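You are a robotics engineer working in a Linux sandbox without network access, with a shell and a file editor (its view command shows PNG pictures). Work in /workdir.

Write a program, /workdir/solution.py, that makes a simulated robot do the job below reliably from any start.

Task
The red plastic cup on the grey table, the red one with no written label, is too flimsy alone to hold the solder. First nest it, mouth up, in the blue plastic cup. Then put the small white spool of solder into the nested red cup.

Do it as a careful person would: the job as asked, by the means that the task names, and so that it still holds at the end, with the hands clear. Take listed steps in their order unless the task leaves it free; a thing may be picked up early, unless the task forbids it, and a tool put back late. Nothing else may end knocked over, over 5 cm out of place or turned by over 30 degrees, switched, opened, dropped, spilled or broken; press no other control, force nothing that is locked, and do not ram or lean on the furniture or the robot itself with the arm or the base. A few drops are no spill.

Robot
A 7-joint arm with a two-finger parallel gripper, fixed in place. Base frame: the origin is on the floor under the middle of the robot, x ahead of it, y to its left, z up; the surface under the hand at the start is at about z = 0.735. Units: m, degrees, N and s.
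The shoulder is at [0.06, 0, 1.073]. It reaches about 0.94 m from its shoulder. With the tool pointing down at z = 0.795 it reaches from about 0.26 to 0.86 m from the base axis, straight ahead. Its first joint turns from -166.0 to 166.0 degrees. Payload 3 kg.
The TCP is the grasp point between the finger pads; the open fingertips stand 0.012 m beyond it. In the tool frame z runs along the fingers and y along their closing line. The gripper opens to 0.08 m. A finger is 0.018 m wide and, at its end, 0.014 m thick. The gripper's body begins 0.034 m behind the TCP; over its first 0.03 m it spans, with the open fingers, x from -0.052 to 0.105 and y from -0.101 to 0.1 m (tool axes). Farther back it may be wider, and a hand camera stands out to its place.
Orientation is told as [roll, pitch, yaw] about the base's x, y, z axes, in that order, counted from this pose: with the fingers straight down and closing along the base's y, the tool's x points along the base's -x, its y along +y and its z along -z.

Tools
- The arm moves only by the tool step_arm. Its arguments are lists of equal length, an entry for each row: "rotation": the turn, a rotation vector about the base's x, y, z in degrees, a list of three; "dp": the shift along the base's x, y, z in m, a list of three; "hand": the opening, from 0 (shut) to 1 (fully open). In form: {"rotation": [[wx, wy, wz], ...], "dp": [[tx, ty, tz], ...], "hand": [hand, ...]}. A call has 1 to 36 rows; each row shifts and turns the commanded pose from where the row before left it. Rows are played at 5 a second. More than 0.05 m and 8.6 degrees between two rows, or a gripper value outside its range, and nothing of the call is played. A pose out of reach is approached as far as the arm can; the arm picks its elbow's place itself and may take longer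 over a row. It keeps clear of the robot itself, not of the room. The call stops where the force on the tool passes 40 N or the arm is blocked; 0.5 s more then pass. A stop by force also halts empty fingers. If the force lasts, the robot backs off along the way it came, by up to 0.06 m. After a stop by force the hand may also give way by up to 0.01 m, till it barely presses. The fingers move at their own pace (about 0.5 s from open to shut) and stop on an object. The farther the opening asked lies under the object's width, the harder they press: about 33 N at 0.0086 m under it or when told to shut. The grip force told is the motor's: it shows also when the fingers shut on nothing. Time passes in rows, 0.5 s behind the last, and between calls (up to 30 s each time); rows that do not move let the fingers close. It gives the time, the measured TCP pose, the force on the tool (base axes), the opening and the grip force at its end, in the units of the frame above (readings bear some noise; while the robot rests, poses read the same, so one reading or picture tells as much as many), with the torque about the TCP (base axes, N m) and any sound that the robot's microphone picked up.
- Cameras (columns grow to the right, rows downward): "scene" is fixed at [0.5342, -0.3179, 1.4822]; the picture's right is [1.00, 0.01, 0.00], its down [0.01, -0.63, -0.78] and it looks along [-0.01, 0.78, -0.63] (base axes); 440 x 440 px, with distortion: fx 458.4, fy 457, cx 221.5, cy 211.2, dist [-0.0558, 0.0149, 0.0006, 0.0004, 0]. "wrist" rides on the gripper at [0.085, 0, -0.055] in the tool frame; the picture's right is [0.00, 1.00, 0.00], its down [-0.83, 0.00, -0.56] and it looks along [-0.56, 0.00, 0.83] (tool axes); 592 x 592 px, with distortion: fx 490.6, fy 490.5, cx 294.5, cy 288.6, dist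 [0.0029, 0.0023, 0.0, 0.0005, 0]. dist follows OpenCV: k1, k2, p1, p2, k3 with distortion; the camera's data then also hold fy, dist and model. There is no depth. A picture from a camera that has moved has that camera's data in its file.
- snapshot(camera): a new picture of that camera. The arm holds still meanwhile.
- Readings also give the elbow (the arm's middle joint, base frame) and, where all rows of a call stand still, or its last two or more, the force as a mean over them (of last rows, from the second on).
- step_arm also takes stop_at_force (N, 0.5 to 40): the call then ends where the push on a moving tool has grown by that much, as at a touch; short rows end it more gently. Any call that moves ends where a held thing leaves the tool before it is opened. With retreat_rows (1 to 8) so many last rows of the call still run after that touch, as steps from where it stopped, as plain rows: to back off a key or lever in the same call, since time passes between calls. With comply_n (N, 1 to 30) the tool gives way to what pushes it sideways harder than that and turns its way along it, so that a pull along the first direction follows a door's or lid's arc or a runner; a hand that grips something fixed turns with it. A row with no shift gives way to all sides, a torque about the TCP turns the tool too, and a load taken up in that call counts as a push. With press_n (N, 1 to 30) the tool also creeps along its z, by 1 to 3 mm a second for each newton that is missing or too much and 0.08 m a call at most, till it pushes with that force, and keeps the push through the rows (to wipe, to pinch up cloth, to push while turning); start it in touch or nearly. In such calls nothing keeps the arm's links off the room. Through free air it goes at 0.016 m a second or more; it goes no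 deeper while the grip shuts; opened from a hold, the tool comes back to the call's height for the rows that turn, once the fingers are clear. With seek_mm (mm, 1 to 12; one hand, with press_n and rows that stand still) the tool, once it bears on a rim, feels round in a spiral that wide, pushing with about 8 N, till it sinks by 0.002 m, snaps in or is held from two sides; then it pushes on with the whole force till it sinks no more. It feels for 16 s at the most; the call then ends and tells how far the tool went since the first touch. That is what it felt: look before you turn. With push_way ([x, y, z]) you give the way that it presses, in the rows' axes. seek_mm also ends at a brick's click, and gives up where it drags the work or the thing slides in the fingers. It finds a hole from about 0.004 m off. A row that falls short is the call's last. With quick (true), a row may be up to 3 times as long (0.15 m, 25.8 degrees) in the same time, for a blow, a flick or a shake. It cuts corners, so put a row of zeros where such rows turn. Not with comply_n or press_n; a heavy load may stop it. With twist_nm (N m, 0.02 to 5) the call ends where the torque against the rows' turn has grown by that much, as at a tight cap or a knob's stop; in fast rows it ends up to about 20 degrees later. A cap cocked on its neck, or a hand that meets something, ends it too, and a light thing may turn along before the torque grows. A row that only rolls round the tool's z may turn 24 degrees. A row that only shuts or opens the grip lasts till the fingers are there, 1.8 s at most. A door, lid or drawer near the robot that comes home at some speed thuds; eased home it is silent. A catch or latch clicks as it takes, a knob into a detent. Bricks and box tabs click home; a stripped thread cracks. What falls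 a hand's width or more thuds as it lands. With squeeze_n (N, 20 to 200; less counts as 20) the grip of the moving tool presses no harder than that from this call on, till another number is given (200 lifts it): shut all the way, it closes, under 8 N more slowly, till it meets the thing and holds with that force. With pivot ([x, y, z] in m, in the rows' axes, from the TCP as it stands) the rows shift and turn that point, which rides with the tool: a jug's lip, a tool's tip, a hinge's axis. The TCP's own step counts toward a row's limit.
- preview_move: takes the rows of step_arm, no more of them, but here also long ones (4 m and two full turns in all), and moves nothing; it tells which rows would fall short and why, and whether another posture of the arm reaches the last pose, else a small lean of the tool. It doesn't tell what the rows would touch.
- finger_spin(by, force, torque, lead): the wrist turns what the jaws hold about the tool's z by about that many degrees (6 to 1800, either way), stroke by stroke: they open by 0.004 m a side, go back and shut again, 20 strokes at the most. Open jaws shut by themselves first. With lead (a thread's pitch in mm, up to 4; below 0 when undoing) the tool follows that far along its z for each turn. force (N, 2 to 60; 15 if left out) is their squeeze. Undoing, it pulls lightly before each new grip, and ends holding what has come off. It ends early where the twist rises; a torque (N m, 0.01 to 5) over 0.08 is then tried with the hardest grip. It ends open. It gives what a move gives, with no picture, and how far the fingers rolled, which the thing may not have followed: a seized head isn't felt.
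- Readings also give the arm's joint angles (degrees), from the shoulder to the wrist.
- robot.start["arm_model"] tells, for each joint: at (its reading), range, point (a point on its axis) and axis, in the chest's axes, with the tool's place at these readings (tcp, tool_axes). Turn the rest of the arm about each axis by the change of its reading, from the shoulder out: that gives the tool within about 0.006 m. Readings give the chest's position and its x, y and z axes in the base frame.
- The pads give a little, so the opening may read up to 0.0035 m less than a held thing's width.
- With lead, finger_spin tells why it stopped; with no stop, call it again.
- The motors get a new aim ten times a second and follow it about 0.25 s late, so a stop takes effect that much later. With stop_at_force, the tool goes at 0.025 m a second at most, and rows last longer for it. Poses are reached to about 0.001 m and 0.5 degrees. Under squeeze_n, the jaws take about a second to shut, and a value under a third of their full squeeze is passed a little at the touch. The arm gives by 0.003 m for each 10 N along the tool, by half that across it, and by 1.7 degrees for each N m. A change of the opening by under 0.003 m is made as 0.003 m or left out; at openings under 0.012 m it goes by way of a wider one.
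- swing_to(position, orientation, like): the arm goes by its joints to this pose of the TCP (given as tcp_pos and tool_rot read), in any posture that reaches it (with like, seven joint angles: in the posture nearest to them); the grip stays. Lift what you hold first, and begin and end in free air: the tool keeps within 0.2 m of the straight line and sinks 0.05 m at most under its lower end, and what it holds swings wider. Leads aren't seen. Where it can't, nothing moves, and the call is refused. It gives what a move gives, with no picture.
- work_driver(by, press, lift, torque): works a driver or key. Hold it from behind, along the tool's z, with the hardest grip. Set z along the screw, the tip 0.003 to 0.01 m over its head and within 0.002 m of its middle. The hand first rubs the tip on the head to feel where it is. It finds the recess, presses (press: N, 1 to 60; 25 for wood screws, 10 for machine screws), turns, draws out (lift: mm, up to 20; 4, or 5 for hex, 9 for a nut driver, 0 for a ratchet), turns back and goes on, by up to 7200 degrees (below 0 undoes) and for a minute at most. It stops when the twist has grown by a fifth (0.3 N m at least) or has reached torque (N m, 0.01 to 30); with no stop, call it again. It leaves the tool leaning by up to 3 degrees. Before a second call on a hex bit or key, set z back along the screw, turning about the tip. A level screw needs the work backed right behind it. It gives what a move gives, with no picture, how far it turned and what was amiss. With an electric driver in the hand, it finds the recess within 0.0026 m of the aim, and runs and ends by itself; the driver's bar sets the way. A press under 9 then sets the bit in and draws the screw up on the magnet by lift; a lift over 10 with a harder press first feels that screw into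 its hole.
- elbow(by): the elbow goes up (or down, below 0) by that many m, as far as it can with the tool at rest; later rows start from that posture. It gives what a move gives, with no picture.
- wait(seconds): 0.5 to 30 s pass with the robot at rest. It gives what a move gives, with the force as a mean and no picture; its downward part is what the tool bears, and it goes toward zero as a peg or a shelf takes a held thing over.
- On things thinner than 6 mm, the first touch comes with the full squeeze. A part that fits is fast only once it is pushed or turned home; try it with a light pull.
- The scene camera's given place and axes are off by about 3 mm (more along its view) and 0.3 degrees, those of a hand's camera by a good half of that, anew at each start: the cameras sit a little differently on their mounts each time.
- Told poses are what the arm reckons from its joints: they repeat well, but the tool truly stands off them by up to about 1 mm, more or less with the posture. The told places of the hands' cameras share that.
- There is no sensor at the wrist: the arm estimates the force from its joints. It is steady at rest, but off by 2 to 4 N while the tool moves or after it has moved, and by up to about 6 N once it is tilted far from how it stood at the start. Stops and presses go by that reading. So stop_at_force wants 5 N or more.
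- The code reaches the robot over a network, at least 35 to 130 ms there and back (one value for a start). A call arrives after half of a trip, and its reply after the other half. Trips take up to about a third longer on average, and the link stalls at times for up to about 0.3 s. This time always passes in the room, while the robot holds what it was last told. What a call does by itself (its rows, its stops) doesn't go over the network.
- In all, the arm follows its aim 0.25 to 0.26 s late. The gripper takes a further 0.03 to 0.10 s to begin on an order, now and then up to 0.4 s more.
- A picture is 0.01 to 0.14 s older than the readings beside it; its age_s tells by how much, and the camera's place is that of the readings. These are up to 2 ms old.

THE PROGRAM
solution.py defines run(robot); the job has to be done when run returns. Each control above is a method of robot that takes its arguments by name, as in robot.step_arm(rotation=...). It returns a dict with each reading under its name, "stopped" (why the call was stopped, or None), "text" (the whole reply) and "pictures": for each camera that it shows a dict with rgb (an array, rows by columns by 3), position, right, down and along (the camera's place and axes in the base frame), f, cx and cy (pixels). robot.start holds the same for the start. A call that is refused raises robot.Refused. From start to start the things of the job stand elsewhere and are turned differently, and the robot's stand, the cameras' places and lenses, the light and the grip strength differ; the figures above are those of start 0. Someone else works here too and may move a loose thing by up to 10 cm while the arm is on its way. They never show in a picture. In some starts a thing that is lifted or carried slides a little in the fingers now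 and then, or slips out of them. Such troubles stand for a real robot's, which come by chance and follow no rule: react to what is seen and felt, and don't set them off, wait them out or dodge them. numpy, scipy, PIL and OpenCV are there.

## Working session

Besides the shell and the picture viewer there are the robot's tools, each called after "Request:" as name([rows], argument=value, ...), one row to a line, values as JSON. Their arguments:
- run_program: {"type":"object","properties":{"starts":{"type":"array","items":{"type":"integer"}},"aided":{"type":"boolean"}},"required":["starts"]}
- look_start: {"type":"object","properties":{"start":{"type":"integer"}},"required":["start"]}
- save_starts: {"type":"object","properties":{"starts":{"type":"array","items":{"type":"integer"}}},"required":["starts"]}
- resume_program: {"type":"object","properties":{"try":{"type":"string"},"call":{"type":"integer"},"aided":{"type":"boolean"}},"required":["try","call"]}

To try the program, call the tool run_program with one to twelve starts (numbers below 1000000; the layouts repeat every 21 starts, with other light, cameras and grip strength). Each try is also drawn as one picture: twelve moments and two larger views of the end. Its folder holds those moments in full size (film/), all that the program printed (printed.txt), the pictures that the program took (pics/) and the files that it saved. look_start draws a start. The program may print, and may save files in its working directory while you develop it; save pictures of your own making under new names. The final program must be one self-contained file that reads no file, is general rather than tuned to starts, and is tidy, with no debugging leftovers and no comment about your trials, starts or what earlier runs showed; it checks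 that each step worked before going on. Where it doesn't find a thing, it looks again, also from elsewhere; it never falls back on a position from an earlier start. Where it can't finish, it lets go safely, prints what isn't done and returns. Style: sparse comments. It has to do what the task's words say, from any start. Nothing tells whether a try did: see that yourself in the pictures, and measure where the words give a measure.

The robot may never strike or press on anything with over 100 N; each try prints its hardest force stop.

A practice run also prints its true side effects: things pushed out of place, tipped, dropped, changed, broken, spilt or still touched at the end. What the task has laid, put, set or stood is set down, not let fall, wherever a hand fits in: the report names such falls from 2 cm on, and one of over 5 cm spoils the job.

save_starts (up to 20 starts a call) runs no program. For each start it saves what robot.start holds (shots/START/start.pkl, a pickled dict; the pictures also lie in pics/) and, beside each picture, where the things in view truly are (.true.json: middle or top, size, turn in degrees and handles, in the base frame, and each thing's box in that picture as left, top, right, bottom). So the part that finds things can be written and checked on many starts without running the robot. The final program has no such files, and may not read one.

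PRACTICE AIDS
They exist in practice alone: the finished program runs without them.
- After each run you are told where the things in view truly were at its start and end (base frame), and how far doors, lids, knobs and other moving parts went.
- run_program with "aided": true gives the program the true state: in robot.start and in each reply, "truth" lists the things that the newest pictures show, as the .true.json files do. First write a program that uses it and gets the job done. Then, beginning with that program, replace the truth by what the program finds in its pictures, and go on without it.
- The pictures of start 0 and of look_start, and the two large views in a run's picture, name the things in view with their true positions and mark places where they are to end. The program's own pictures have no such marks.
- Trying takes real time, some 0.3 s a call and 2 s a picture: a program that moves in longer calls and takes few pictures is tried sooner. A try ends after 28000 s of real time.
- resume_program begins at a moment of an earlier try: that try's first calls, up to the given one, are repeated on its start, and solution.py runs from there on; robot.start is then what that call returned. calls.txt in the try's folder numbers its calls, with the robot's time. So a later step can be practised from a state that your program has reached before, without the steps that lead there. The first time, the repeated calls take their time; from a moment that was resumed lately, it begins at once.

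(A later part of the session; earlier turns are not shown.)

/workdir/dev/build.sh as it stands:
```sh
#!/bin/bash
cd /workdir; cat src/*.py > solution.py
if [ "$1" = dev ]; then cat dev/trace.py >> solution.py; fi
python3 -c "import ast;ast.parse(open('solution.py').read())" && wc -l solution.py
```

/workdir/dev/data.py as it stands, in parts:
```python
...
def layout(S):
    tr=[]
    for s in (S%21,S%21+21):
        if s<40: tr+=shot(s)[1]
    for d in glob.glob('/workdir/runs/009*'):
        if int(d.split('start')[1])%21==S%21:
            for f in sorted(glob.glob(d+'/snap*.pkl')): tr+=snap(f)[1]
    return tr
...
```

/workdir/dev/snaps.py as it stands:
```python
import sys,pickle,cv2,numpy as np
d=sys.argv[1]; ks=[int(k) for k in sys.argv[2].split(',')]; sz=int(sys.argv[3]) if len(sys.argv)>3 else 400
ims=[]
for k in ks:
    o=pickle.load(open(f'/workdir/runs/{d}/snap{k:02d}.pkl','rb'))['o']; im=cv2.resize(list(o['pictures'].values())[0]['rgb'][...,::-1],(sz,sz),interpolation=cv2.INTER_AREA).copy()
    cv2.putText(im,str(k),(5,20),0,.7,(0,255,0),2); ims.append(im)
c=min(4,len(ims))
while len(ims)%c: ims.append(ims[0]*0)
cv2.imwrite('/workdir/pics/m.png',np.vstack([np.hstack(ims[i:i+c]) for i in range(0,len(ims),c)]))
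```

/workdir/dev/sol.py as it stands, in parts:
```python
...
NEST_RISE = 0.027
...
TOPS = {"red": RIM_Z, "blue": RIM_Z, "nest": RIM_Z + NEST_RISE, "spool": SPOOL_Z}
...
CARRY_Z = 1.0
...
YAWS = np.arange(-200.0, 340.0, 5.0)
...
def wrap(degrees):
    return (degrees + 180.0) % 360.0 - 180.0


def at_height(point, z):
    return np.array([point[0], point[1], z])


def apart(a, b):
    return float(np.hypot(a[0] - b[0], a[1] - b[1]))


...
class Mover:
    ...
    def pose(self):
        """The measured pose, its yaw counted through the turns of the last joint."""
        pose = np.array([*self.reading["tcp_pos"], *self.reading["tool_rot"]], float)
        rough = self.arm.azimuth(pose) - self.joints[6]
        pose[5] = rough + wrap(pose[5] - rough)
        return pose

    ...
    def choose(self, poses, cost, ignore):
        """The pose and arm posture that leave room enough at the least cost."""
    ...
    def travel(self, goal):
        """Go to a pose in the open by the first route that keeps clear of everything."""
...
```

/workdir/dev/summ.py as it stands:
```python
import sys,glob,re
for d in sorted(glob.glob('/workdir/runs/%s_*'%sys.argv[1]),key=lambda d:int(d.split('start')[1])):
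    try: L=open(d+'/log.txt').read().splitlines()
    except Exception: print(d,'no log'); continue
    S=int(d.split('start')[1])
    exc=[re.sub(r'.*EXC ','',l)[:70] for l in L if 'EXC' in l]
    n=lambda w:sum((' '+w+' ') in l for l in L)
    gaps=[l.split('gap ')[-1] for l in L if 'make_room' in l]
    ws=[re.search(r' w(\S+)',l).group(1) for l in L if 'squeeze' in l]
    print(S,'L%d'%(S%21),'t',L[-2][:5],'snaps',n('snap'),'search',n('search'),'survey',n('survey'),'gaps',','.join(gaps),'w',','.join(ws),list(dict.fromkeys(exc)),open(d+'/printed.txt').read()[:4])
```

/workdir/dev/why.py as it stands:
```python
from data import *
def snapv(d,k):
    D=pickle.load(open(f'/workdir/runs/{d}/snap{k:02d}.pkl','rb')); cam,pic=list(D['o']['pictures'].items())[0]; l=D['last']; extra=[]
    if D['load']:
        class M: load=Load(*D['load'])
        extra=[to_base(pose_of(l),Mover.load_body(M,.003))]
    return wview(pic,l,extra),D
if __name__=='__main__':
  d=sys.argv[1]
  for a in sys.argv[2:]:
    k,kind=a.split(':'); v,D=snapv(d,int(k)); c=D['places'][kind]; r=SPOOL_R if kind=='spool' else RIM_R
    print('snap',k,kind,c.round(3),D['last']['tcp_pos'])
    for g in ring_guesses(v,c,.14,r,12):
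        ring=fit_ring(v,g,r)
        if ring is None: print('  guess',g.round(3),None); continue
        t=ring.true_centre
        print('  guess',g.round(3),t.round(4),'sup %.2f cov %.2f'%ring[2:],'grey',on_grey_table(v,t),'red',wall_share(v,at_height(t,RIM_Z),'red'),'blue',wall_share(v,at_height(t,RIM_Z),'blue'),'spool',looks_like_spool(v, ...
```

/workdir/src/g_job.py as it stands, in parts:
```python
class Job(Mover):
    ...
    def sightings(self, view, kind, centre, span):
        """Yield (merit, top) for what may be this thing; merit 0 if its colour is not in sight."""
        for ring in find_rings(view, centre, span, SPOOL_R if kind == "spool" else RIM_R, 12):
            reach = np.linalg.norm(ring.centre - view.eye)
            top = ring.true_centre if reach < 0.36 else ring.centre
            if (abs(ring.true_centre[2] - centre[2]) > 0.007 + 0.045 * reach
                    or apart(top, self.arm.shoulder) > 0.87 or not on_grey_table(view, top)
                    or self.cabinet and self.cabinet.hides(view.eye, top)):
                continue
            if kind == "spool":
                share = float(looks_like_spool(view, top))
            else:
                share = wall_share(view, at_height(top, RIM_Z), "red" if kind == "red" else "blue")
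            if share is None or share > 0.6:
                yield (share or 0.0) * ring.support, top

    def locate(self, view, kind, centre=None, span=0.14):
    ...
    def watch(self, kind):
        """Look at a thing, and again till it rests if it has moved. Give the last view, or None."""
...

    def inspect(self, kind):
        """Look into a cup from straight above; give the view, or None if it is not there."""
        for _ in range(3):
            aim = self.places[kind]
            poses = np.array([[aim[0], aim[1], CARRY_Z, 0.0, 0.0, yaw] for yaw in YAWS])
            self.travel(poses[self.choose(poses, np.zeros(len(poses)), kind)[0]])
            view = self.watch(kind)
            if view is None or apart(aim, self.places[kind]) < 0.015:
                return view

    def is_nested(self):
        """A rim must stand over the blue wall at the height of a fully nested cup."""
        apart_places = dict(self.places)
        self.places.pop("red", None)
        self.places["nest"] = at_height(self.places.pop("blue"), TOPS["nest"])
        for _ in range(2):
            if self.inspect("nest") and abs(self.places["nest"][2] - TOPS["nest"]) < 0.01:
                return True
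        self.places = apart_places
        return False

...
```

```bash
cd /workdir && dev/build.sh dev && cd dev && python3 why.py 011_start16 3:red && python3 snaps.py 011_start16 2,3,4,5 400 && cat ../runs/011_start16/log.txt | cut -c1-190 | head -40
```

```text
968 solution.py
snap 3 red [0.609 0.424 0.853] [0.6393, 0.3891, 1.0012]
  guess [0.613 0.426 0.853] [0.6115 0.4246 0.8521] sup 0.91 cov 1.00 grey True red 0.5818181818181818 blue 0.0 spool False
  guess [0.641 0.556 0.853] [0.6461 0.575  0.8358] sup 0.24 cov 0.92 grey True red 0.0 blue 0.0 spool True
  guess [0.627 0.564 0.853] [0.6299 0.5745 0.8446] sup 0.20 cov 1.00 grey True red 0.0 blue 0.0 spool False
  guess [0.535 0.472 0.853] [0.5311 0.4618 0.8672] sup 0.27 cov 0.53 grey True red 0.0 blue 0.0 spool False
  guess [0.693 0.46  0.853] [0.6916 0.4615 0.8583] sup 0.20 cov 1.00 grey True red 0.0 blue 0.0 spool False
  guess [0.733 0.404 0.853] [0.7468 0.4057 0.8369] sup 0.15 cov 0.88 grey True red 0.0 blue 0.0 spool False
  guess [0.693 0.39  0.853] [0.7005 0.3913 0.8387] sup 0.19 cov 1.00 grey True red 0.0 blue 0.0 spool False
  guess [0.749 0.412 0.853] [0.7567 0.417  0.8521] sup 0.23 cov 0.77 grey True red 0.0 blue 0.0 spool False
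  guess [0.735 0.452 0.853] [0.7415 0.4557 0.8464] sup 0.16 cov 0.82 grey True red 0.0 blue 0.0 spool False
  guess [0.547 0.49  0.853] [0.5488 0.4992 0.8414] sup 0.18 cov 0.62 grey True red 0.0 blue 0.0 spool False
  guess [0.599 0.32  0.853] None
  guess [0.591 0.338 0.853] None
  2.6  move (([0.2265, 0.3857, 1.27, 0.0, 0.0, 66.6801]),0.035)  -> True | [0.2266, 0.3854, 1.2702, -0.1, 0.0, 66.9] F[1.1, 1.1, -1.1] w0.0799 g0 J3 -5 
  5.3  swing ([0.4108, 0.0816, 1.38, 0.0, 0.0, 13.1006],0)  -> True | [0.4106, 0.0812, 1.3802, 0.0, 0.2, 13.3] F[-0.2, 2.3, -0.7] w0.0799 g0 J3 0 
      snap 0 wrist 
  5.3  locate (view,red,[0.7094, 0.1517, 0.853],0.6)  -> True [0.6108, 0.4245, 0.853] tape 254.0
  5.3  locate (view,blue,[0.7094, 0.1517, 0.853],0.6)  -> False None
  5.3  locate (view,spool,[0.7676, 0.1654, 0.7645],0.6)  -> True [0.5551, 0.1244, 0.7645]
  7.4  swing ([0.4125, -0.0742, 1.38, 0.0, 0.0, -11.8994],0)  -> True | [0.4122, -0.075, 1.38, 0.2, 0.0, -12.1] F[-0.5, 3.1, -1.4] w0.0799 g0 J3 -0 
      snap 1 wrist 
  7.4  locate (view,red,[0.7147, -0.1384, 0.853],0.6)  -> False [0.6108, 0.4245, 0.853] tape 254.0
  7.4  locate (view,blue,[0.7147, -0.1384, 0.853],0.6)  -> False None
  7.4  locate (view,spool,[0.7736, -0.1507, 0.7645],0.6)  -> True [0.5558, 0.1247, 0.7645]
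 10.5  swing ([0.3435, 0.2221, 1.38, 0.0, 0.0, 38.1006],0)  -> True | [0.3432, 0.2227, 1.3798, -0.4, 0.0, 38.2] F[1.9, -0.1, 0.6] w0.0799 g0 J3 1 
      snap 2 wrist 
 10.5  locate (view,red,[0.5876, 0.4117, 0.853],0.6)  -> True [0.6092, 0.4235, 0.853] tape 254.0
 10.5  locate (view,blue,[0.5876, 0.4117, 0.853],0.6)  -> True [0.372, 0.4973, 0.853]
 10.5  locate (view,spool,[0.6352, 0.4485, 0.7645],0.6)  -> True [0.5536, 0.1237, 0.7645]
 10.5 survey ((red,blue,spool),13.1,(view))  -> None ([0.7603, 0.118, 0.0],[0.8795, -0.4759, 0.0])
 12.5   set_fingers (0.034)  -> None | [0.3435, 0.2223, 1.3798, -0.3, 0.0, 38.2] F[2.1, -0.2, 0.5] w0.0337 g0 J3 1 
 12.5   choose (arr,arr,red)  -> (97,0) 
 16.2   move (([0.6384, 0.3887, 1.0, 8.0, 0.0, 40.0]),0.035)  -> True | [0.6393, 0.3891, 1.0012, 8.1, 0.0, 40.1] F[-1.3, 2.0, 0.0] w0.0337 g0 J3 -0 
      snap 3 wrist 
 16.2   locate (view,red)  -> False [0.6092, 0.4235, 0.853] tape 254.0
      snap 4 scene 
 16.2    locate (view,red,[0.4146, 0.2093, 0.853],0.6)  -> True [0.6181, 0.4231, 0.853] tape 254.0
 19.8     move (([0.4088, 0.2342, 1.27, 0.0, 0.0, 33.8973]),0.035)  -> True | [0.4085, 0.2342, 1.2689, 0.2, -0.2, 33.6] F[0.0, -0.1, -0.2] w0.0337 g0 J3 -1 
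 21.0     swing ([0.3452, 0.2199, 1.38, 0.0, 0.0, 37.6497],0)  -> True | [0.3452, 0.2203, 1.3805, -0.3, -0.1, 37.7] F[-1.0, 1.1, -1.1] w0.0337 g0 J3 1 
      snap 5 wrist 
 21.0     locate (view,red,[0.5912, 0.4082, 0.853],0.6)  -> True [0.6094, 0.4236, 0.853] tape 254.0
 21.0    survey ((red),37.65)  -> None ([0.7603, 0.118, 0.0],[0.8795, -0.4759, 0.0])
 21.0   search (red)  -> None 
 21.0   choose (arr,arr,red)  -> (97,0) 
 25.1   move (([0.6386, 0.3887, 1.0, 8.0, 0.0, 40.0]),0.035)  -> True | [0.6398, 0.3877, 0.9988, 8.3, 0.1, 39.8] F[-1.5, 1.3, -0.5] w0.0337 g0 J3 -2 
      snap 6 wrist 
 25.1   locate (view,red)  -> True [0.6117, 0.4249, 0.8522] tape 254.0
 25.1   make_room ([0.6409, 0.3901, 0.8432, 8.0, 0.0, 40.0],0,red)  -> None gap 0.069
 26.6   move (([0.6409, 0.3901, 0.8982, 8.0, 0.0, 40.0]),0.035)  -> True | [0.6409, 0.3899, 0.8991, 8.1, 0.1, 40.1] F[-0.8, 1.2, -0.8] w0.0337 g0 J3 -1 
      snap 7 wrist 
 26.6   locate (view,red)  -> True [0.6114, 0.4244, 0.8519] tape 254.0
 29.8   move (([0.6406, 0.3896, 0.8429, 8.0, 0.0, 40.0]),0.005) {'stop_at_force': 10} -> True | [0.6403, 0.3907, 0.8418, 8.1, 0.1, 40.1] F[1.0, 1.5, 1.2] w0.0337 g0 J3 -0 
 31.3   set_fingers (0) {'squeeze_n': 30} -> None | [0.6403, 0.3907, 0.8421, 8.2, 0.1, 40.1] F[0.5, 1.7, 1.8] w0.0044 g31 J3 -0 
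```

View /workdir/pics/m.png

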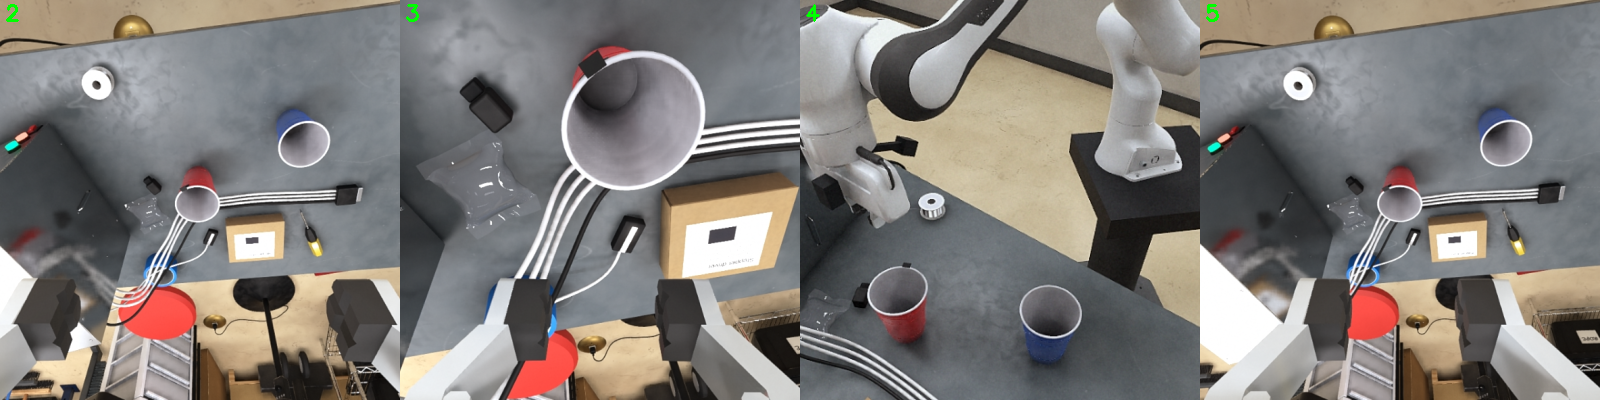

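```bash
cd /workdir/dev && python3 - <<'E'
from data import *
import collections
names=collections.defaultdict(list)
for S in range(21):
    seen={}
    for t in layout(S): seen.setdefault(t['name'],t)
    for n,t in seen.items(): names[n].append((S,np.round(t['centre'],2).tolist()))
for n,v in names.items(): print(n,len(v),v[:3])
E
```

```text
taped plastic cup 21 [(0, [0.72, 0.22, 0.8]), (1, [0.31, 0.67, 0.8]), (2, [0.36, 0.62, 0.8])]
blue plastic cup 21 [(0, [0.49, 0.55, 0.8]), (1, [0.05, 0.58, 0.8]), (2, [0.12, 0.49, 0.8])]
solder spool 21 [(0, [0.61, 0.15, 0.75]), (1, [0.18, 0.59, 0.75]), (2, [0.37, 0.42, 0.75])]
emergency stop button 15 [(0, [0.8, 0.08, 1.09]), (1, [0.46, 0.62, 1.09]), (2, [0.51, 0.57, 1.09])]
enable button 10 [(0, [0.76, 0.02, 0.85]), (1, [0.48, 0.56, 0.85]), (2, [0.53, 0.5, 0.85])]
cabinet mains switch 4 [(2, [0.53, 0.51, 0.76]), (11, [0.53, 0.51, 0.76]), (12, [0.48, 0.56, 0.76])]
drive cabinet 3 [(4, [0.49, 0.71, 0.9]), (11, [0.54, 0.71, 0.9]), (14, [0.88, 0.19, 0.9])]
motor cable 1 [(6, [0.68, 0.52, 0.78])]
inlet connector 1 [(11, [0.3, 0.69, 0.75])]
```

View /workdir/start0/pics/000_scene.png

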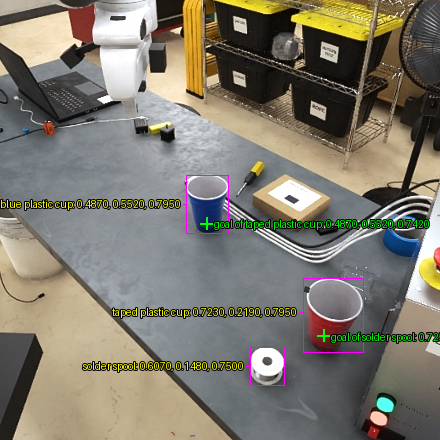

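```bash
cd /workdir && python3 - <<'E'
import re
p='src/g_job.py'; s=open(p).read()
s=s.replace('''            if share is None or share > 0.6:
                yield (share or 0.0) * ring.support, top
''','''            expected = kind in self.places and apart(top, self.places[kind]) < 0.02
            if share is None or share > (0.25 if expected else 0.6):
                yield (share or 0.0) * ring.support, top
''')
s=s.replace('''    def inspect(self, kind):
        """Look into a cup from straight above; give the view, or None if it is not there."""
        for _ in range(3):
            aim = self.places[kind]
            poses = np.array([[aim[0], aim[1], CARRY_Z, 0.0, 0.0, yaw] for yaw in YAWS])
            self.travel(poses[self.choose(poses, np.zeros(len(poses)), kind)[0]])
            view = self.watch(kind)
            if view is None or apart(aim, self.places[kind]) < 0.015:
                return view
''','''    def inspect_nest(self):
        """Look into the nested cups from above, if need be from other sides; give the view."""
        failed = []
        for _ in range(5):
            aim = self.places["nest"]
            poses = np.array([[aim[0], aim[1], CARRY_Z, 0.0, 0.0, yaw] for yaw in YAWS])
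            cost = sum((0.03 * (abs(wrap(YAWS - yaw)) < 60) for yaw in failed), 0 * YAWS)
            self.travel(poses[self.choose(poses, cost, "nest")[0]])
            view = self.watch("nest")
            if view is None or abs(self.places["nest"][2] - TOPS["nest"]) > NEST_RISE / 2:
                self.places["nest"] = at_height(self.places["nest"], TOPS["nest"])
                failed.append(self.pose[5])
            elif apart(aim, self.places["nest"]) < 0.015:
                return view
            if len(failed) == 3:
                break
        return None
''')
s=s.replace('''        for _ in range(2):
            if self.inspect("nest") and abs(self.places["nest"][2] - TOPS["nest"]) < 0.01:
                return True
        self.places = apart_places
''','''        if self.inspect_nest():
            return True
        self.places = apart_places
''')
s=s.replace('self.inspect("nest")','self.inspect_nest()')
open(p,'w').write(s)
E
dev/build.sh dev
```

```text
976 solution.py
```

Request:
run_program(starts=[37,100,121,30,79,219,221,222,223,224,225,227])

```text
start 37: the program ran to its end; ended at 63 s after 44 calls; force stops 0; side effects: none; picture: runs/013_start37/film.png
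truly, at the start (base frame, m): taped plastic cup middle [0.613, 0.423, 0.795], turned 53.0 degrees; blue plastic cup middle [0.375, 0.499, 0.795], turned -69.0 degrees; solder spool middle [0.559, 0.123, 0.75], turned 150.0 degrees
truly, at the end (base frame, m): taped plastic cup middle [0.375, 0.494, 0.824], turned 73.0 degrees; blue plastic cup middle [0.376, 0.497, 0.795], turned -69.0 degrees; solder spool middle [0.375, 0.498, 0.796], turned -171.0 degrees; motor connector middle [0.417, 0.75, 0.745], turned -45.0 degrees; motor cable middle [0.681, 0.52, 0.785]; motor cable middle [0.687, 0.528, 0.791]; motor cable middle [0.694, 0.535, 0.798]; motor cable middle [0.704, 0.541, 0.813]; carton lid middle [0.655, 0.652, 0.77], turned to -0.0 degrees (shut 0.0, open 150.0); small carton middle [0.665, 0.662, 0.753], turned -45.0 degrees; inlet connector middle [0.698, 0.347, 0.747], turned -15.0 degrees; screwdriver middle [0.56, 0.768, 0.747], turned -115.0 degrees
truly, parts that move: emergency stop button slides from 0 (shut) to 8 (open) mm: 0 at the start, 0 to 0 on the way, 0 at the end; carton lid turns from 0 (shut) to 150 (open) degrees: -0 at the start, -0 to -0 on the way, -0 at the end; enable button slides from 0 (shut) to 4 (open) mm: -0 at the start, -0 to -0 on the way, -0 at the end; cabinet mains switch turns from -10 (shut) to 10 (open) degrees: 10 at the start, 10 to 10 on the way, 10 at the end
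Done: the red cup is nested in the blue cup and holds the spool.

start 100: the program ran to its end; ended at 74 s after 55 calls; force stops 0; side effects: none; picture: runs/013_start100/film.png
truly, at the start (base frame, m): taped plastic cup middle [0.613, 0.423, 0.795], turned 53.0 degrees; blue plastic cup middle [0.375, 0.499, 0.795], turned -69.0 degrees; solder spool middle [0.559, 0.123, 0.75], turned 150.0 degrees; emergency stop button middle [0.768, 0.115, 1.09], slid to 0.0 (shut 0.0, open 0.008)
truly, at the end (base frame, m): taped plastic cup middle [0.388, 0.478, 0.822], turned 84.0 degrees; blue plastic cup middle [0.388, 0.48, 0.795], turned -66.0 degrees; solder spool middle [0.388, 0.481, 0.805], turned -93.0 degrees; motor cable middle [0.681, 0.52, 0.785]; motor cable middle [0.687, 0.528, 0.791]; motor cable middle [0.694, 0.535, 0.798]; motor connector middle [0.417, 0.75, 0.745], turned -45.0 degrees; motor cable middle [0.704, 0.541, 0.813]; carton lid middle [0.655, 0.652, 0.77], turned to -0.0 degrees (shut 0.0, open 150.0); small carton middle [0.665, 0.662, 0.753], turned -45.0 degrees; inlet connector middle [0.698, 0.347, 0.747], turned -15.0 degrees; screwdriver middle [0.56, 0.768, 0.747], turned -115.0 degrees; limit switch middle [0.744, 0.571, 0.743], turned -70.0 degrees
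truly, parts that move: emergency stop button slides from 0 (shut) to 8 (open) mm: 0 at the start, 0 to 0 on the way, 0 at the end; carton lid turns from 0 (shut) to 150 (open) degrees: -0 at the start, -0 to -0 on the way, -0 at the end; enable button slides from 0 (shut) to 4 (open) mm: -0 at the start, -0 to -0 on the way, -0 at the end; cabinet mains switch turns from -10 (shut) to 10 (open) degrees: 10 at the start, 10 to 10 on the way, 10 at the end
Done: the red cup is nested in the blue cup and holds the spool.

start 121: the program ran to its end; ended at 67 s after 50 calls; force stops 0; side effects: none; picture: runs/013_start121/film.png
truly, at the start (base frame, m): taped plastic cup middle [0.613, 0.423, 0.795], turned 53.0 degrees; blue plastic cup middle [0.375, 0.499, 0.795], turned -69.0 degrees; solder spool middle [0.559, 0.123, 0.75], turned 150.0 degrees
truly, at the end (base frame, m): taped plastic cup middle [0.387, 0.491, 0.822], turned 72.0 degrees; blue plastic cup middle [0.388, 0.494, 0.795], turned -77.0 degrees; solder spool middle [0.388, 0.493, 0.804], turned -93.0 degrees; motor connector middle [0.417, 0.75, 0.745], turned -45.0 degrees; motor cable middle [0.681, 0.52, 0.785]; motor cable middle [0.687, 0.528, 0.791]; motor cable middle [0.694, 0.535, 0.798]; motor cable middle [0.704, 0.541, 0.813]; carton lid middle [0.655, 0.652, 0.77], turned to -0.0 degrees (shut 0.0, open 150.0); small carton middle [0.665, 0.662, 0.753], turned -45.0 degrees; inlet connector middle [0.698, 0.347, 0.747], turned -15.0 degrees; screwdriver middle [0.56, 0.768, 0.747], turned -115.0 degrees
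truly, parts that move: emergency stop button slides from 0 (shut) to 8 (open) mm: 0 at the start, 0 to 0 on the way, 0 at the end; carton lid turns from 0 (shut) to 150 (open) degrees: -0 at the start, -0 to -0 on the way, -0 at the end; enable button slides from 0 (shut) to 4 (open) mm: -0 at the start, -0 to -0 on the way, -0 at the end; cabinet mains switch turns from -10 (shut) to 10 (open) degrees: 10 at the start, 10 to 10 on the way, 10 at the end
Done: the red cup is nested in the blue cup and holds the spool.

start 30: the program ran to its end; ended at 66 s after 48 calls; force stops 0; side effects: none; picture: runs/013_start30/film.png
truly, at the start (base frame, m): taped plastic cup middle [0.593, 0.356, 0.795], turned 93.0 degrees; blue plastic cup middle [0.335, 0.441, 0.795], turned -134.0 degrees; solder spool middle [0.5, 0.101, 0.75], turned 58.0 degrees
truly, at the end (base frame, m): taped plastic cup middle [0.334, 0.438, 0.822], turned 118.0 degrees; blue plastic cup middle [0.332, 0.44, 0.795], turned -134.0 degrees; solder spool middle [0.333, 0.439, 0.795], turned 56.0 degrees; motor connector middle [0.417, 0.68, 0.745], turned -45.0 degrees; motor cable middle [0.681, 0.449, 0.785]; motor cable middle [0.687, 0.457, 0.791]; motor cable middle [0.694, 0.464, 0.798]; motor cable middle [0.704, 0.47, 0.813]; carton lid middle [0.655, 0.581, 0.77], turned to -0.0 degrees (shut 0.0, open 150.0); small carton middle [0.665, 0.591, 0.753], turned -45.0 degrees
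truly, parts that move: carton lid turns from 0 (shut) to 150 (open) degrees: -0 at the start, -0 to -0 on the way, -0 at the end; emergency stop button slides from 0 (shut) to 8 (open) mm: 0 at the start, 0 to 0 on the way, 0 at the end; cabinet mains switch turns from -10 (shut) to 10 (open) degrees: 10 at the start, 10 to 10 on the way, 10 at the end
Done: the red cup is nested in the blue cup and holds the spool.

start 79: the program ran to its end; ended at 70 s after 46 calls; force stops 0; side effects: none; picture: runs/013_start79/film.png
truly, at the start (base frame, m): taped plastic cup middle [0.613, 0.423, 0.795], turned 53.0 degrees; blue plastic cup middle [0.375, 0.499, 0.795], turned -69.0 degrees; solder spool middle [0.559, 0.123, 0.75], turned 150.0 degrees
truly, at the end (base frame, m): taped plastic cup middle [0.382, 0.488, 0.822], turned 80.0 degrees; blue plastic cup middle [0.383, 0.491, 0.795], turned -69.0 degrees; solder spool middle [0.384, 0.49, 0.795], turned -175.0 degrees; motor connector middle [0.416, 0.75, 0.745], turned -45.0 degrees; motor cable middle [0.681, 0.52, 0.785]; motor cable middle [0.687, 0.528, 0.791]; motor cable middle [0.693, 0.535, 0.798]; motor cable middle [0.704, 0.541, 0.813]; carton lid middle [0.655, 0.652, 0.77], turned to -0.0 degrees (shut 0.0, open 150.0); small carton middle [0.664, 0.662, 0.753], turned -45.0 degrees; inlet connector middle [0.698, 0.348, 0.747], turned -15.0 degrees; screwdriver middle [0.559, 0.769, 0.747], turned -115.0 degrees
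truly, parts that move: emergency stop button slides from 0 (shut) to 8 (open) mm: 0 at the start, 0 to 0 on the way, 0 at the end; carton lid turns from 0 (shut) to 150 (open) degrees: -0 at the start, -0 to -0 on the way, -0 at the end; enable button slides from 0 (shut) to 4 (open) mm: -0 at the start, -0 to -0 on the way, -0 at the end; cabinet mains switch turns from -10 (shut) to 10 (open) degrees: 10 at the start, 10 to 10 on the way, 10 at the end
Done: the red cup is nested in the blue cup and holds the spool.

start 219: the program ran to its end; ended at 71 s after 55 calls; force stops 0; side effects: none; picture: runs/013_start219/film.png
truly, at the start (base frame, m): taped plastic cup middle [0.593, 0.356, 0.795], turned 93.0 degrees; blue plastic cup middle [0.335, 0.441, 0.795], turned -134.0 degrees; solder spool middle [0.5, 0.101, 0.75], turned 58.0 degrees
truly, at the end (base frame, m): taped plastic cup middle [0.333, 0.441, 0.825], turned 87.0 degrees; blue plastic cup middle [0.333, 0.444, 0.795], turned -131.0 degrees; solder spool middle [0.331, 0.444, 0.797], turned 131.0 degrees; motor connector middle [0.416, 0.68, 0.745], turned -45.0 degrees; motor cable middle [0.681, 0.449, 0.785]; motor cable middle [0.687, 0.457, 0.791]; motor cable middle [0.694, 0.464, 0.798]; motor cable middle [0.704, 0.471, 0.813]; carton lid middle [0.655, 0.582, 0.77], turned to -0.0 degrees (shut 0.0, open 150.0); small carton middle [0.664, 0.591, 0.753], turned -45.0 degrees
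truly, parts that move: emergency stop button slides from 0 (shut) to 8 (open) mm: 0 at the start, 0 to 0 on the way, 0 at the end; carton lid turns from 0 (shut) to 150 (open) degrees: -0 at the start, -0 to -0 on the way, -0 at the end; enable button slides from 0 (shut) to 4 (open) mm: -0 at the start, -0 to -0 on the way, -0 at the end; cabinet mains switch turns from -10 (shut) to 10 (open) degrees: 10 at the start, 10 to 10 on the way, 10 at the end
Done: the red cup is nested in the blue cup and holds the spool.

start 221: the program ran to its end; ended at 67 s after 46 calls; force stops 0; side effects: none; picture: runs/013_start221/film.png
truly, at the start (base frame, m): taped plastic cup middle [0.356, 0.616, 0.795], turned 0.0 degrees; blue plastic cup middle [0.007, 0.408, 0.795], turned -21.0 degrees; solder spool middle [0.277, 0.485, 0.75], turned 2.0 degrees; emergency stop button middle [0.512, 0.575, 1.09], slid to 0.0 (shut 0.0, open 0.008); enable button middle [0.526, 0.505, 0.853], slid to -0.0 (shut 0.0, open 0.004)
truly, at the end (base frame, m): taped plastic cup middle [0.004, 0.407, 0.821], turned 6.0 degrees; blue plastic cup middle [0.007, 0.407, 0.795], turned -17.0 degrees; solder spool middle [0.008, 0.408, 0.793], turned 67.0 degrees
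truly, parts that move: emergency stop button slides from 0 (shut) to 8 (open) mm: 0 at the start, 0 to 0 on the way, 0 at the end; enable button slides from 0 (shut) to 4 (open) mm: -0 at the start, -0 to -0 on the way, -0 at the end; cabinet mains switch turns from -10 (shut) to 10 (open) degrees: 10 at the start, 10 to 10 on the way, 10 at the end
Done: the red cup is nested in the blue cup and holds the spool.

start 222: the program ran to its end; ended at 1 s after 1 calls; force stops 0; side effects: none; picture: runs/013_start222/film.png
truly, at the start (base frame, m): taped plastic cup middle [0.306, 0.666, 0.795], turned 0.0 degrees; blue plastic cup middle [0.171, 0.522, 0.795], turned -92.0 degrees; solder spool middle [0.439, 0.462, 0.75], turned 137.0 degrees
truly, at the end (base frame, m): taped plastic cup middle [0.306, 0.666, 0.795], turned 0.0 degrees; blue plastic cup middle [0.171, 0.522, 0.795], turned -92.0 degrees; solder spool middle [0.439, 0.462, 0.75], turned 137.0 degrees
Not done: nesting the red cup in the blue cup and putting the spool into the nested cup, because there is no free way for the arm.

start 223: the program ran to its end; ended at 69 s after 48 calls; force stops 0; side effects: none; picture: runs/013_start223/film.png
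truly, at the start (base frame, m): taped plastic cup middle [0.306, 0.716, 0.795], turned 0.0 degrees; blue plastic cup middle [0.047, 0.639, 0.795], turned -121.0 degrees; solder spool middle [0.41, 0.484, 0.75], turned 88.0 degrees; emergency stop button middle [0.462, 0.675, 1.09], slid to 0.0 (shut 0.0, open 0.008)
truly, at the end (base frame, m): taped plastic cup middle [0.051, 0.639, 0.821], turned 60.0 degrees; blue plastic cup middle [0.052, 0.642, 0.795], turned -119.0 degrees; solder spool middle [0.053, 0.64, 0.792], turned 96.0 degrees; motor cable middle [0.114, 0.899, 0.785]; motor cable middle [0.113, 0.909, 0.791]; motor cable middle [0.112, 0.919, 0.798]; motor cable middle [0.115, 0.93, 0.813]; inlet connector middle [0.248, 0.789, 0.747], turned 30.0 degrees; parts bag middle [0.274, 0.873, 0.751]; carton lid middle [0.002, 0.974, 0.77], turned to -0.0 degrees (shut 0.0, open 150.0); emergency stop button middle [0.462, 0.675, 1.09], slid to 0.0 (shut 0.0, open 0.008); limit switch middle [0.122, 0.98, 0.743], turned -25.0 degrees; small carton middle [0.002, 0.988, 0.753], turned 0.0 degrees
truly, parts that move: emergency stop button slides from 0 (shut) to 8 (open) mm: 0 at the start, 0 to 0 on the way, 0 at the end; enable button slides from 0 (shut) to 4 (open) mm: -0 at the start, -0 to -0 on the way, -0 at the end; cabinet mains switch turns from -10 (shut) to 10 (open) degrees: 10 at the start, 10 to 10 on the way, 10 at the end; carton lid turns from 0 (shut) to 150 (open) degrees: -0 at the start, -0 to -0 on the way, -0 at the end
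Done: the red cup is nested in the blue cup and holds the spool.

start 224: the program ran to its end; ended at 73 s after 54 calls; force stops 0; side effects: none; picture: runs/013_start224/film.png
truly, at the start (base frame, m): taped plastic cup middle [0.687, 0.254, 0.795], turned -45.0 degrees; blue plastic cup middle [0.269, 0.395, 0.795], turned 166.0 degrees; solder spool middle [0.483, 0.216, 0.75], turned -87.0 degrees; emergency stop button middle [0.768, 0.115, 1.09], slid to 0.0 (shut 0.0, open 0.008); enable button middle [0.729, 0.056, 0.853], slid to -0.0 (shut 0.0, open 0.004); inlet connector middle [0.698, 0.347, 0.747], turned -15.0 degrees
truly, at the end (base frame, m): taped plastic cup middle [0.261, 0.407, 0.822], turned -46.0 degrees; blue plastic cup middle [0.263, 0.405, 0.795], turned 159.0 degrees; solder spool middle [0.263, 0.404, 0.793], turned 7.0 degrees
truly, parts that move: emergency stop button slides from 0 (shut) to 8 (open) mm: 0 at the start, 0 to 0 on the way, 0 at the end; enable button slides from 0 (shut) to 4 (open) mm: -0 at the start, -0 to -0 on the way, -0 at the end; cabinet mains switch turns from -10 (shut) to 10 (open) degrees: 10 at the start, 10 to 10 on the way, 10 at the end; carton lid turns from 0 (shut) to 150 (open) degrees: -0 at the start, -0 to -0 on the way, -0 at the end
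Done: the red cup is nested in the blue cup and holds the spool.

start 225: the program ran to its end; ended at 76 s after 49 calls; force stops 0; side effects: none; picture: runs/013_start225/film.png
truly, at the start (base frame, m): taped plastic cup middle [0.597, 0.426, 0.795], turned -1.0 degrees; blue plastic cup middle [0.307, 0.485, 0.795], turned 40.0 degrees; solder spool middle [0.67, 0.008, 0.75], turned -38.0 degrees; emergency stop button middle [0.768, 0.115, 1.09], slid to 0.0 (shut 0.0, open 0.008); enable button middle [0.729, 0.056, 0.853], slid to -0.0 (shut 0.0, open 0.004)
truly, at the end (base frame, m): taped plastic cup middle [0.313, 0.489, 0.822], turned -15.0 degrees; blue plastic cup middle [0.316, 0.489, 0.795], turned 11.0 degrees; solder spool middle [0.315, 0.488, 0.804], turned -70.0 degrees; motor connector middle [0.417, 0.75, 0.745], turned -45.0 degrees; motor cable middle [0.681, 0.52, 0.785]; motor cable middle [0.687, 0.528, 0.791]; motor cable middle [0.694, 0.535, 0.798]; motor cable middle [0.704, 0.541, 0.813]; carton lid middle [0.655, 0.652, 0.77], turned to -0.0 degrees (shut 0.0, open 150.0)
truly, parts that move: emergency stop button slides from 0 (shut) to 8 (open) mm: 0 at the start, 0 to 0 on the way, 0 at the end; enable button slides from 0 (shut) to 4 (open) mm: -0 at the start, -0 to -0 on the way, -0 at the end; carton lid turns from 0 (shut) to 150 (open) degrees: -0 at the start, -0 to -0 on the way, -0 at the end; cabinet mains switch turns from -10 (shut) to 10 (open) degrees: 10 at the start, 10 to 10 on the way, 10 at the end
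Done: the red cup is nested in the blue cup and holds the spool.

start 227: the program ran to its end; ended at 90 s after 67 calls; force stops 0; side effects: none; picture: runs/013_start227/film.png
truly, at the start (base frame, m): taped plastic cup middle [0.723, 0.219, 0.795], turned -45.0 degrees; blue plastic cup middle [0.463, 0.538, 0.795], turned 33.0 degrees; solder spool middle [0.501, 0.195, 0.75], turned -65.0 degrees
truly, at the end (base frame, m): taped plastic cup middle [0.456, 0.548, 0.821], turned -48.0 degrees; blue plastic cup middle [0.458, 0.546, 0.795], turned 29.0 degrees; solder spool middle [0.458, 0.546, 0.802], turned -62.0 degrees; motor connector middle [0.452, 0.715, 0.745], turned -45.0 degrees; carton lid middle [0.69, 0.617, 0.77], turned to -0.0 degrees (shut 0.0, open 150.0); motor cable middle [0.739, 0.506, 0.813]; motor cable middle [0.722, 0.492, 0.791]; motor cable middle [0.729, 0.499, 0.798]; motor cable middle [0.716, 0.484, 0.785]; small carton middle [0.7, 0.626, 0.753], turned -45.0 degrees; screwdriver middle [0.595, 0.733, 0.747], turned -115.0 degrees; limit switch middle [0.779, 0.536, 0.743], turned -70.0 degrees; inlet connector middle [0.734, 0.312, 0.747], turned -15.0 degrees
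truly, parts that move: emergency stop button slides from 0 (shut) to 8 (open) mm: 0 at the start, 0 to 0 on the way, 0 at the end; enable button slides from 0 (shut) to 4 (open) mm: -0 at the start, -0 to -0 on the way, -0 at the end; cabinet mains switch turns from -10 (shut) to 10 (open) degrees: 10 at the start, 10 to 10 on the way, 10 at the end; carton lid turns from 0 (shut) to 150 (open) degrees: -0 at the start, -0 to -0 on the way, -0 at the end
Done: the red cup is nested in the blue cup and holds the spool.
```

```bash
cd /workdir && python3 dev/summ.py 013; cat runs/013_start222/log.txt; for s in 100 225; do echo == $s; grep -E "locate \(view,(blue|nest)\)|release|refit|stop_at|set_fingers" runs/013_start$s/log.txt | cut -c1-200; done
```

```text
30 L9 t  65.8 snaps 15 search 0 survey 1 gaps 0.064,0.155,0.054,0.197 w 0.0045,0.0454 [] Done
37 L16 t  63.2 snaps 14 search 0 survey 1 gaps 0.072,0.157,0.041,0.201 w 0.0044,0.0459 [] Done
79 L16 t  69.5 snaps 15 search 0 survey 1 gaps 0.074,0.154,0.042,0.199 w 0.0034,0.0456 [] Done
100 L16 t  73.8 snaps 19 search 0 survey 1 gaps 0.068,0.155,0.039,0.197 w 0.0041,0.0458 [] Done
121 L16 t  67.0 snaps 17 search 0 survey 1 gaps 0.073,0.155,0.042,0.197 w 0.0038,0.0454 [] Done
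219 L9 t  71.4 snaps 19 search 0 survey 1 gaps 0.096,0.156,0.054,0.054,0.206 w 0.0045,0.0456 [] Done
221 L11 t  67.0 snaps 15 search 0 survey 1 gaps 0.031,0.160,0.054,0.197 w 0.0045,0.0445 [] Done
222 L12 t   1.1 snaps 0 search 0 survey 1 gaps  w  ["Trouble('there is no free way for the arm') "] Not 
223 L13 t  69.1 snaps 16 search 0 survey 1 gaps 0.034,0.155,0.054,0.197 w 0.0030,0.0444 [] Done
224 L14 t  72.6 snaps 19 search 0 survey 1 gaps 0.029,0.152,0.054,0.197 w 0.0030,0.0445 [] Done
225 L15 t  75.8 snaps 16 search 0 survey 1 gaps 0.082,0.155,0.020,0.165 w 0.0039,0.0458 [] Done
227 L17 t  89.3 snaps 25 search 0 survey 1 gaps 0.035,0.159,0.054,0.054,0.200 w 0.0043,0.0450 [] Done
  0.0 survey ((red,blue,spool),54.45,(view))  -> EXC Trouble('there is no free way for the arm') 
  1.1   move (([-0.0936, 0.3898, 1.0964, 0.0, 0.0, 0.0]),0.02)  -> True | [-0.0936, 0.3898, 1.0964, 0.0, 0.0, 0.0] F[0.2, 0.1, 0.1] w0.0800 g0 J3 10 
  1.1  back_off ()  -> None 
  1.1 let_go ()  -> None 
cpu 0.6
== 100
 14.5   set_fingers (0.034)  -> None | [0.4091, 0.0861, 1.3797, 0.2, 0.0, 13.9] F[-1.3, 0.0, 0.3] w0.0345 g0 J3 0 
 23.1   move (([0.6407, 0.3857, 0.844, 8.0, 0.0, 35.0]),0.005) {'stop_at_force': 10} -> True | [0.6411, 0.3847, 0.8432, 7.9, -0.1, 35.1] F[0.0, 0.8, 0.2] w0.0345 g0 J3 10 
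 24.5   set_fingers (0) {'squeeze_n': 30} -> None | [0.6414, 0.3858, 0.8442, 8.1, -0.2, 35.1] F[-0.4, 0.6, 1.8] w0.0041 g26 J3 10 
 26.7   refit_load (view)  -> None ([0.0005, 0.0466, -0.0023],[-0.0035, 0.1409, -0.99])
 29.9  refit_load (view)  -> None ([0.0005, 0.0466, -0.0023],[-0.0035, 0.1409, -0.99])
 29.9  locate (view,blue)  -> True [0.3761, 0.4973, 0.853]
 31.1  refit_load (view)  -> None ([0.0005, 0.0466, -0.0023],[-0.0035, 0.1409, -0.99])
 31.1  locate (view,blue)  -> True [0.3759, 0.497, 0.853]
 36.7  move (([0.4137, 0.4712, 0.8632, 8.1, -0.2, 55.0]),0.005) {'stop_at_force': 6} -> False | [0.414, 0.4717, 0.8732, 8.2, 0.0, 55.1] F[-1.0, 0.2, 0.1] w0.0039 g26 J3 20 stopped in row 24: the force
 38.9   set_fingers (0.034)  -> None | [0.4139, 0.4717, 0.8754, 8.2, -0.1, 55.1] F[-0.4, 0.4, -0.9] w0.0340 g0 J3 20 
 41.5  release (0.034)  -> None 
 42.6  locate (view,nest)  -> True [0.3809, 0.4939, 0.8805]
 43.9  locate (view,nest)  -> True [0.3809, 0.4938, 0.8807]
 45.7   set_fingers (0.08)  -> None | [0.376, 0.4983, 0.9994, 0.0, 0.0, 60.0] F[0.8, 0.2, -0.2] w0.0796 g0 J3 23 
 54.1   move (([0.5594, 0.1219, 0.755, 0.0, 0.0, 35.0]),0.005) {'stop_at_force': 10} -> True | [0.5594, 0.1218, 0.755, -0.1, -0.2, 34.9] F[-0.7, 0.9, 0.8] w0.0796 g0 J3 2 
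 55.5   set_fingers (0) {'squeeze_n': 40} -> None | [0.5595, 0.1219, 0.7553, 0.0, -0.1, 34.9] F[-0.2, 2.2, 0.0] w0.0458 g26 J3 2 
 58.5   refit_load (view)  -> None ([0.0001, 0.0001, -0.0092],[-0.0017, 0.0, -1.0])
 63.1  refit_load (view)  -> None ([0.0001, 0.0001, -0.0092],[-0.0017, 0.0, -1.0])
 63.1  locate (view,nest)  -> True [0.3808, 0.4936, 0.8804]
 64.7  refit_load (view)  -> None ([0.0001, 0.0001, -0.0092],[-0.0017, 0.0, -1.0])
 64.7  locate (view,nest)  -> True [0.3808, 0.4932, 0.8796]
 66.7  move (([0.3809, 0.4932, 0.898, 0.0, -0.1, 35.0]),0.005) {'stop_at_force': 8} -> True | [0.3811, 0.4924, 0.8982, 0.1, -0.2, 35.4] F[0.8, 1.3, -2.7] w0.0455 g26 J3 22 
 68.0   set_fingers (0.066)  -> None | [0.381, 0.4925, 0.8981, 0.1, -0.2, 35.4] F[1.1, 1.5, -1.0] w0.0655 g0 J3 22 
 70.6  release (0.066)  -> None 
 71.5  locate (view,nest)  -> True [0.3882, 0.479, 0.8783]
 72.8  locate (view,nest)  -> True [0.3881, 0.4791, 0.8783]
 73.8  locate (view,nest)  -> True [0.388, 0.4786, 0.8785]
== 225
 10.8   set_fingers (0.034)  -> None | [0.3294, 0.2388, 1.38, 0.0, 0.2, 41.6] F[0.0, -0.9, 0.1] w0.0338 g0 J3 -0 
 19.5   move (([0.6301, 0.394, 0.844, 8.0, 0.0, 45.0]),0.005) {'stop_at_force': 10} -> True | [0.6298, 0.3942, 0.8436, 8.0, 0.0, 45.1] F[1.0, -1.2, -0.6] w0.0338 g0 J3 -3 
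 20.9   set_fingers (0) {'squeeze_n': 30} -> None | [0.6298, 0.3943, 0.8439, 8.0, -0.1, 44.6] F[1.2, -1.1, -0.3] w0.0039 g23 J3 -3 
 23.2   refit_load (view)  -> None ([0.0003, 0.0459, -0.0027],[-0.0017, 0.1392, -0.9903])
 26.9  refit_load (view)  -> None ([0.0003, 0.0459, -0.0027],[-0.0017, 0.1392, -0.9903])
 26.9  locate (view,blue)  -> True [0.3058, 0.4856, 0.853]
 28.0  refit_load (view)  -> None ([0.0003, 0.0459, -0.0027],[-0.0017, 0.1392, -0.9903])
 28.0  locate (view,blue)  -> True [0.3057, 0.4856, 0.853]
 34.0  move (([0.3449, 0.4633, 0.8629, 8.0, -0.1, 60.0]),0.005) {'stop_at_force': 6} -> False | [0.3449, 0.4634, 0.8711, 7.9, -0.3, 59.9] F[-0.3, -1.8, 1.2] w0.0039 g23 J3 5 stopped in row 25: the for
 36.2   set_fingers (0.034)  -> None | [0.345, 0.4634, 0.8732, 7.9, 0.2, 59.9] F[-0.6, -1.2, 0.0] w0.0338 g0 J3 5 
 38.9  release (0.034)  -> None 
 40.0  locate (view,nest)  -> True [0.3076, 0.4842, 0.8784]
 41.9   set_fingers (0.08)  -> None | [0.3062, 0.4857, 1.0003, -0.2, -0.2, 59.8] F[0.0, -0.8, 0.4] w0.0800 g0 J3 8 
 54.2   move (([0.6682, 0.009, 0.7548, 0.0, -17.0, 50.0]),0.005) {'stop_at_force': 10} -> True | [0.6676, 0.0089, 0.7546, -0.1, -17.1, 49.8] F[-1.1, 0.3, -0.2] w0.0800 g0 J3 9 
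 55.7   set_fingers (0) {'squeeze_n': 40} -> None | [0.6676, 0.0089, 0.7558, 0.0, -17.1, 49.8] F[-0.7, 0.1, 2.6] w0.0458 g23 J3 9 
 58.7   refit_load (view)  -> None ([0.0077, 0.0015, -0.0119],[-0.294, 0.0, -0.9558])
 65.4  refit_load (view)  -> None ([0.0077, 0.0015, -0.0119],[-0.294, 0.0, -0.9558])
 65.4  locate (view,nest)  -> True [0.3088, 0.4852, 0.8777]
 67.2  refit_load (view)  -> None ([0.0077, 0.0015, -0.0119],[-0.294, 0.0, -0.9558])
 67.2  locate (view,nest)  -> True [0.3079, 0.4848, 0.8773]
 69.2  move (([0.3161, 0.4921, 0.9007, 0.0, -17.1, 50.0]),0.005) {'stop_at_force': 8} -> True | [0.3168, 0.4922, 0.9014, 0.0, -17.3, 50.0] F[0.0, -1.0, -1.3] w0.0458 g23 J3 36 
 70.7   set_fingers (0.066)  -> None | [0.3167, 0.4922, 0.9014, 0.0, -17.3, 50.0] F[-0.3, -0.8, -0.5] w0.0658 g0 J3 36 
 73.1  release (0.066)  -> None 
 74.4  locate (view,nest)  -> True [0.3142, 0.4886, 0.8781]
 75.8  locate (view,nest)  -> True [0.3142, 0.4887, 0.8782]
```

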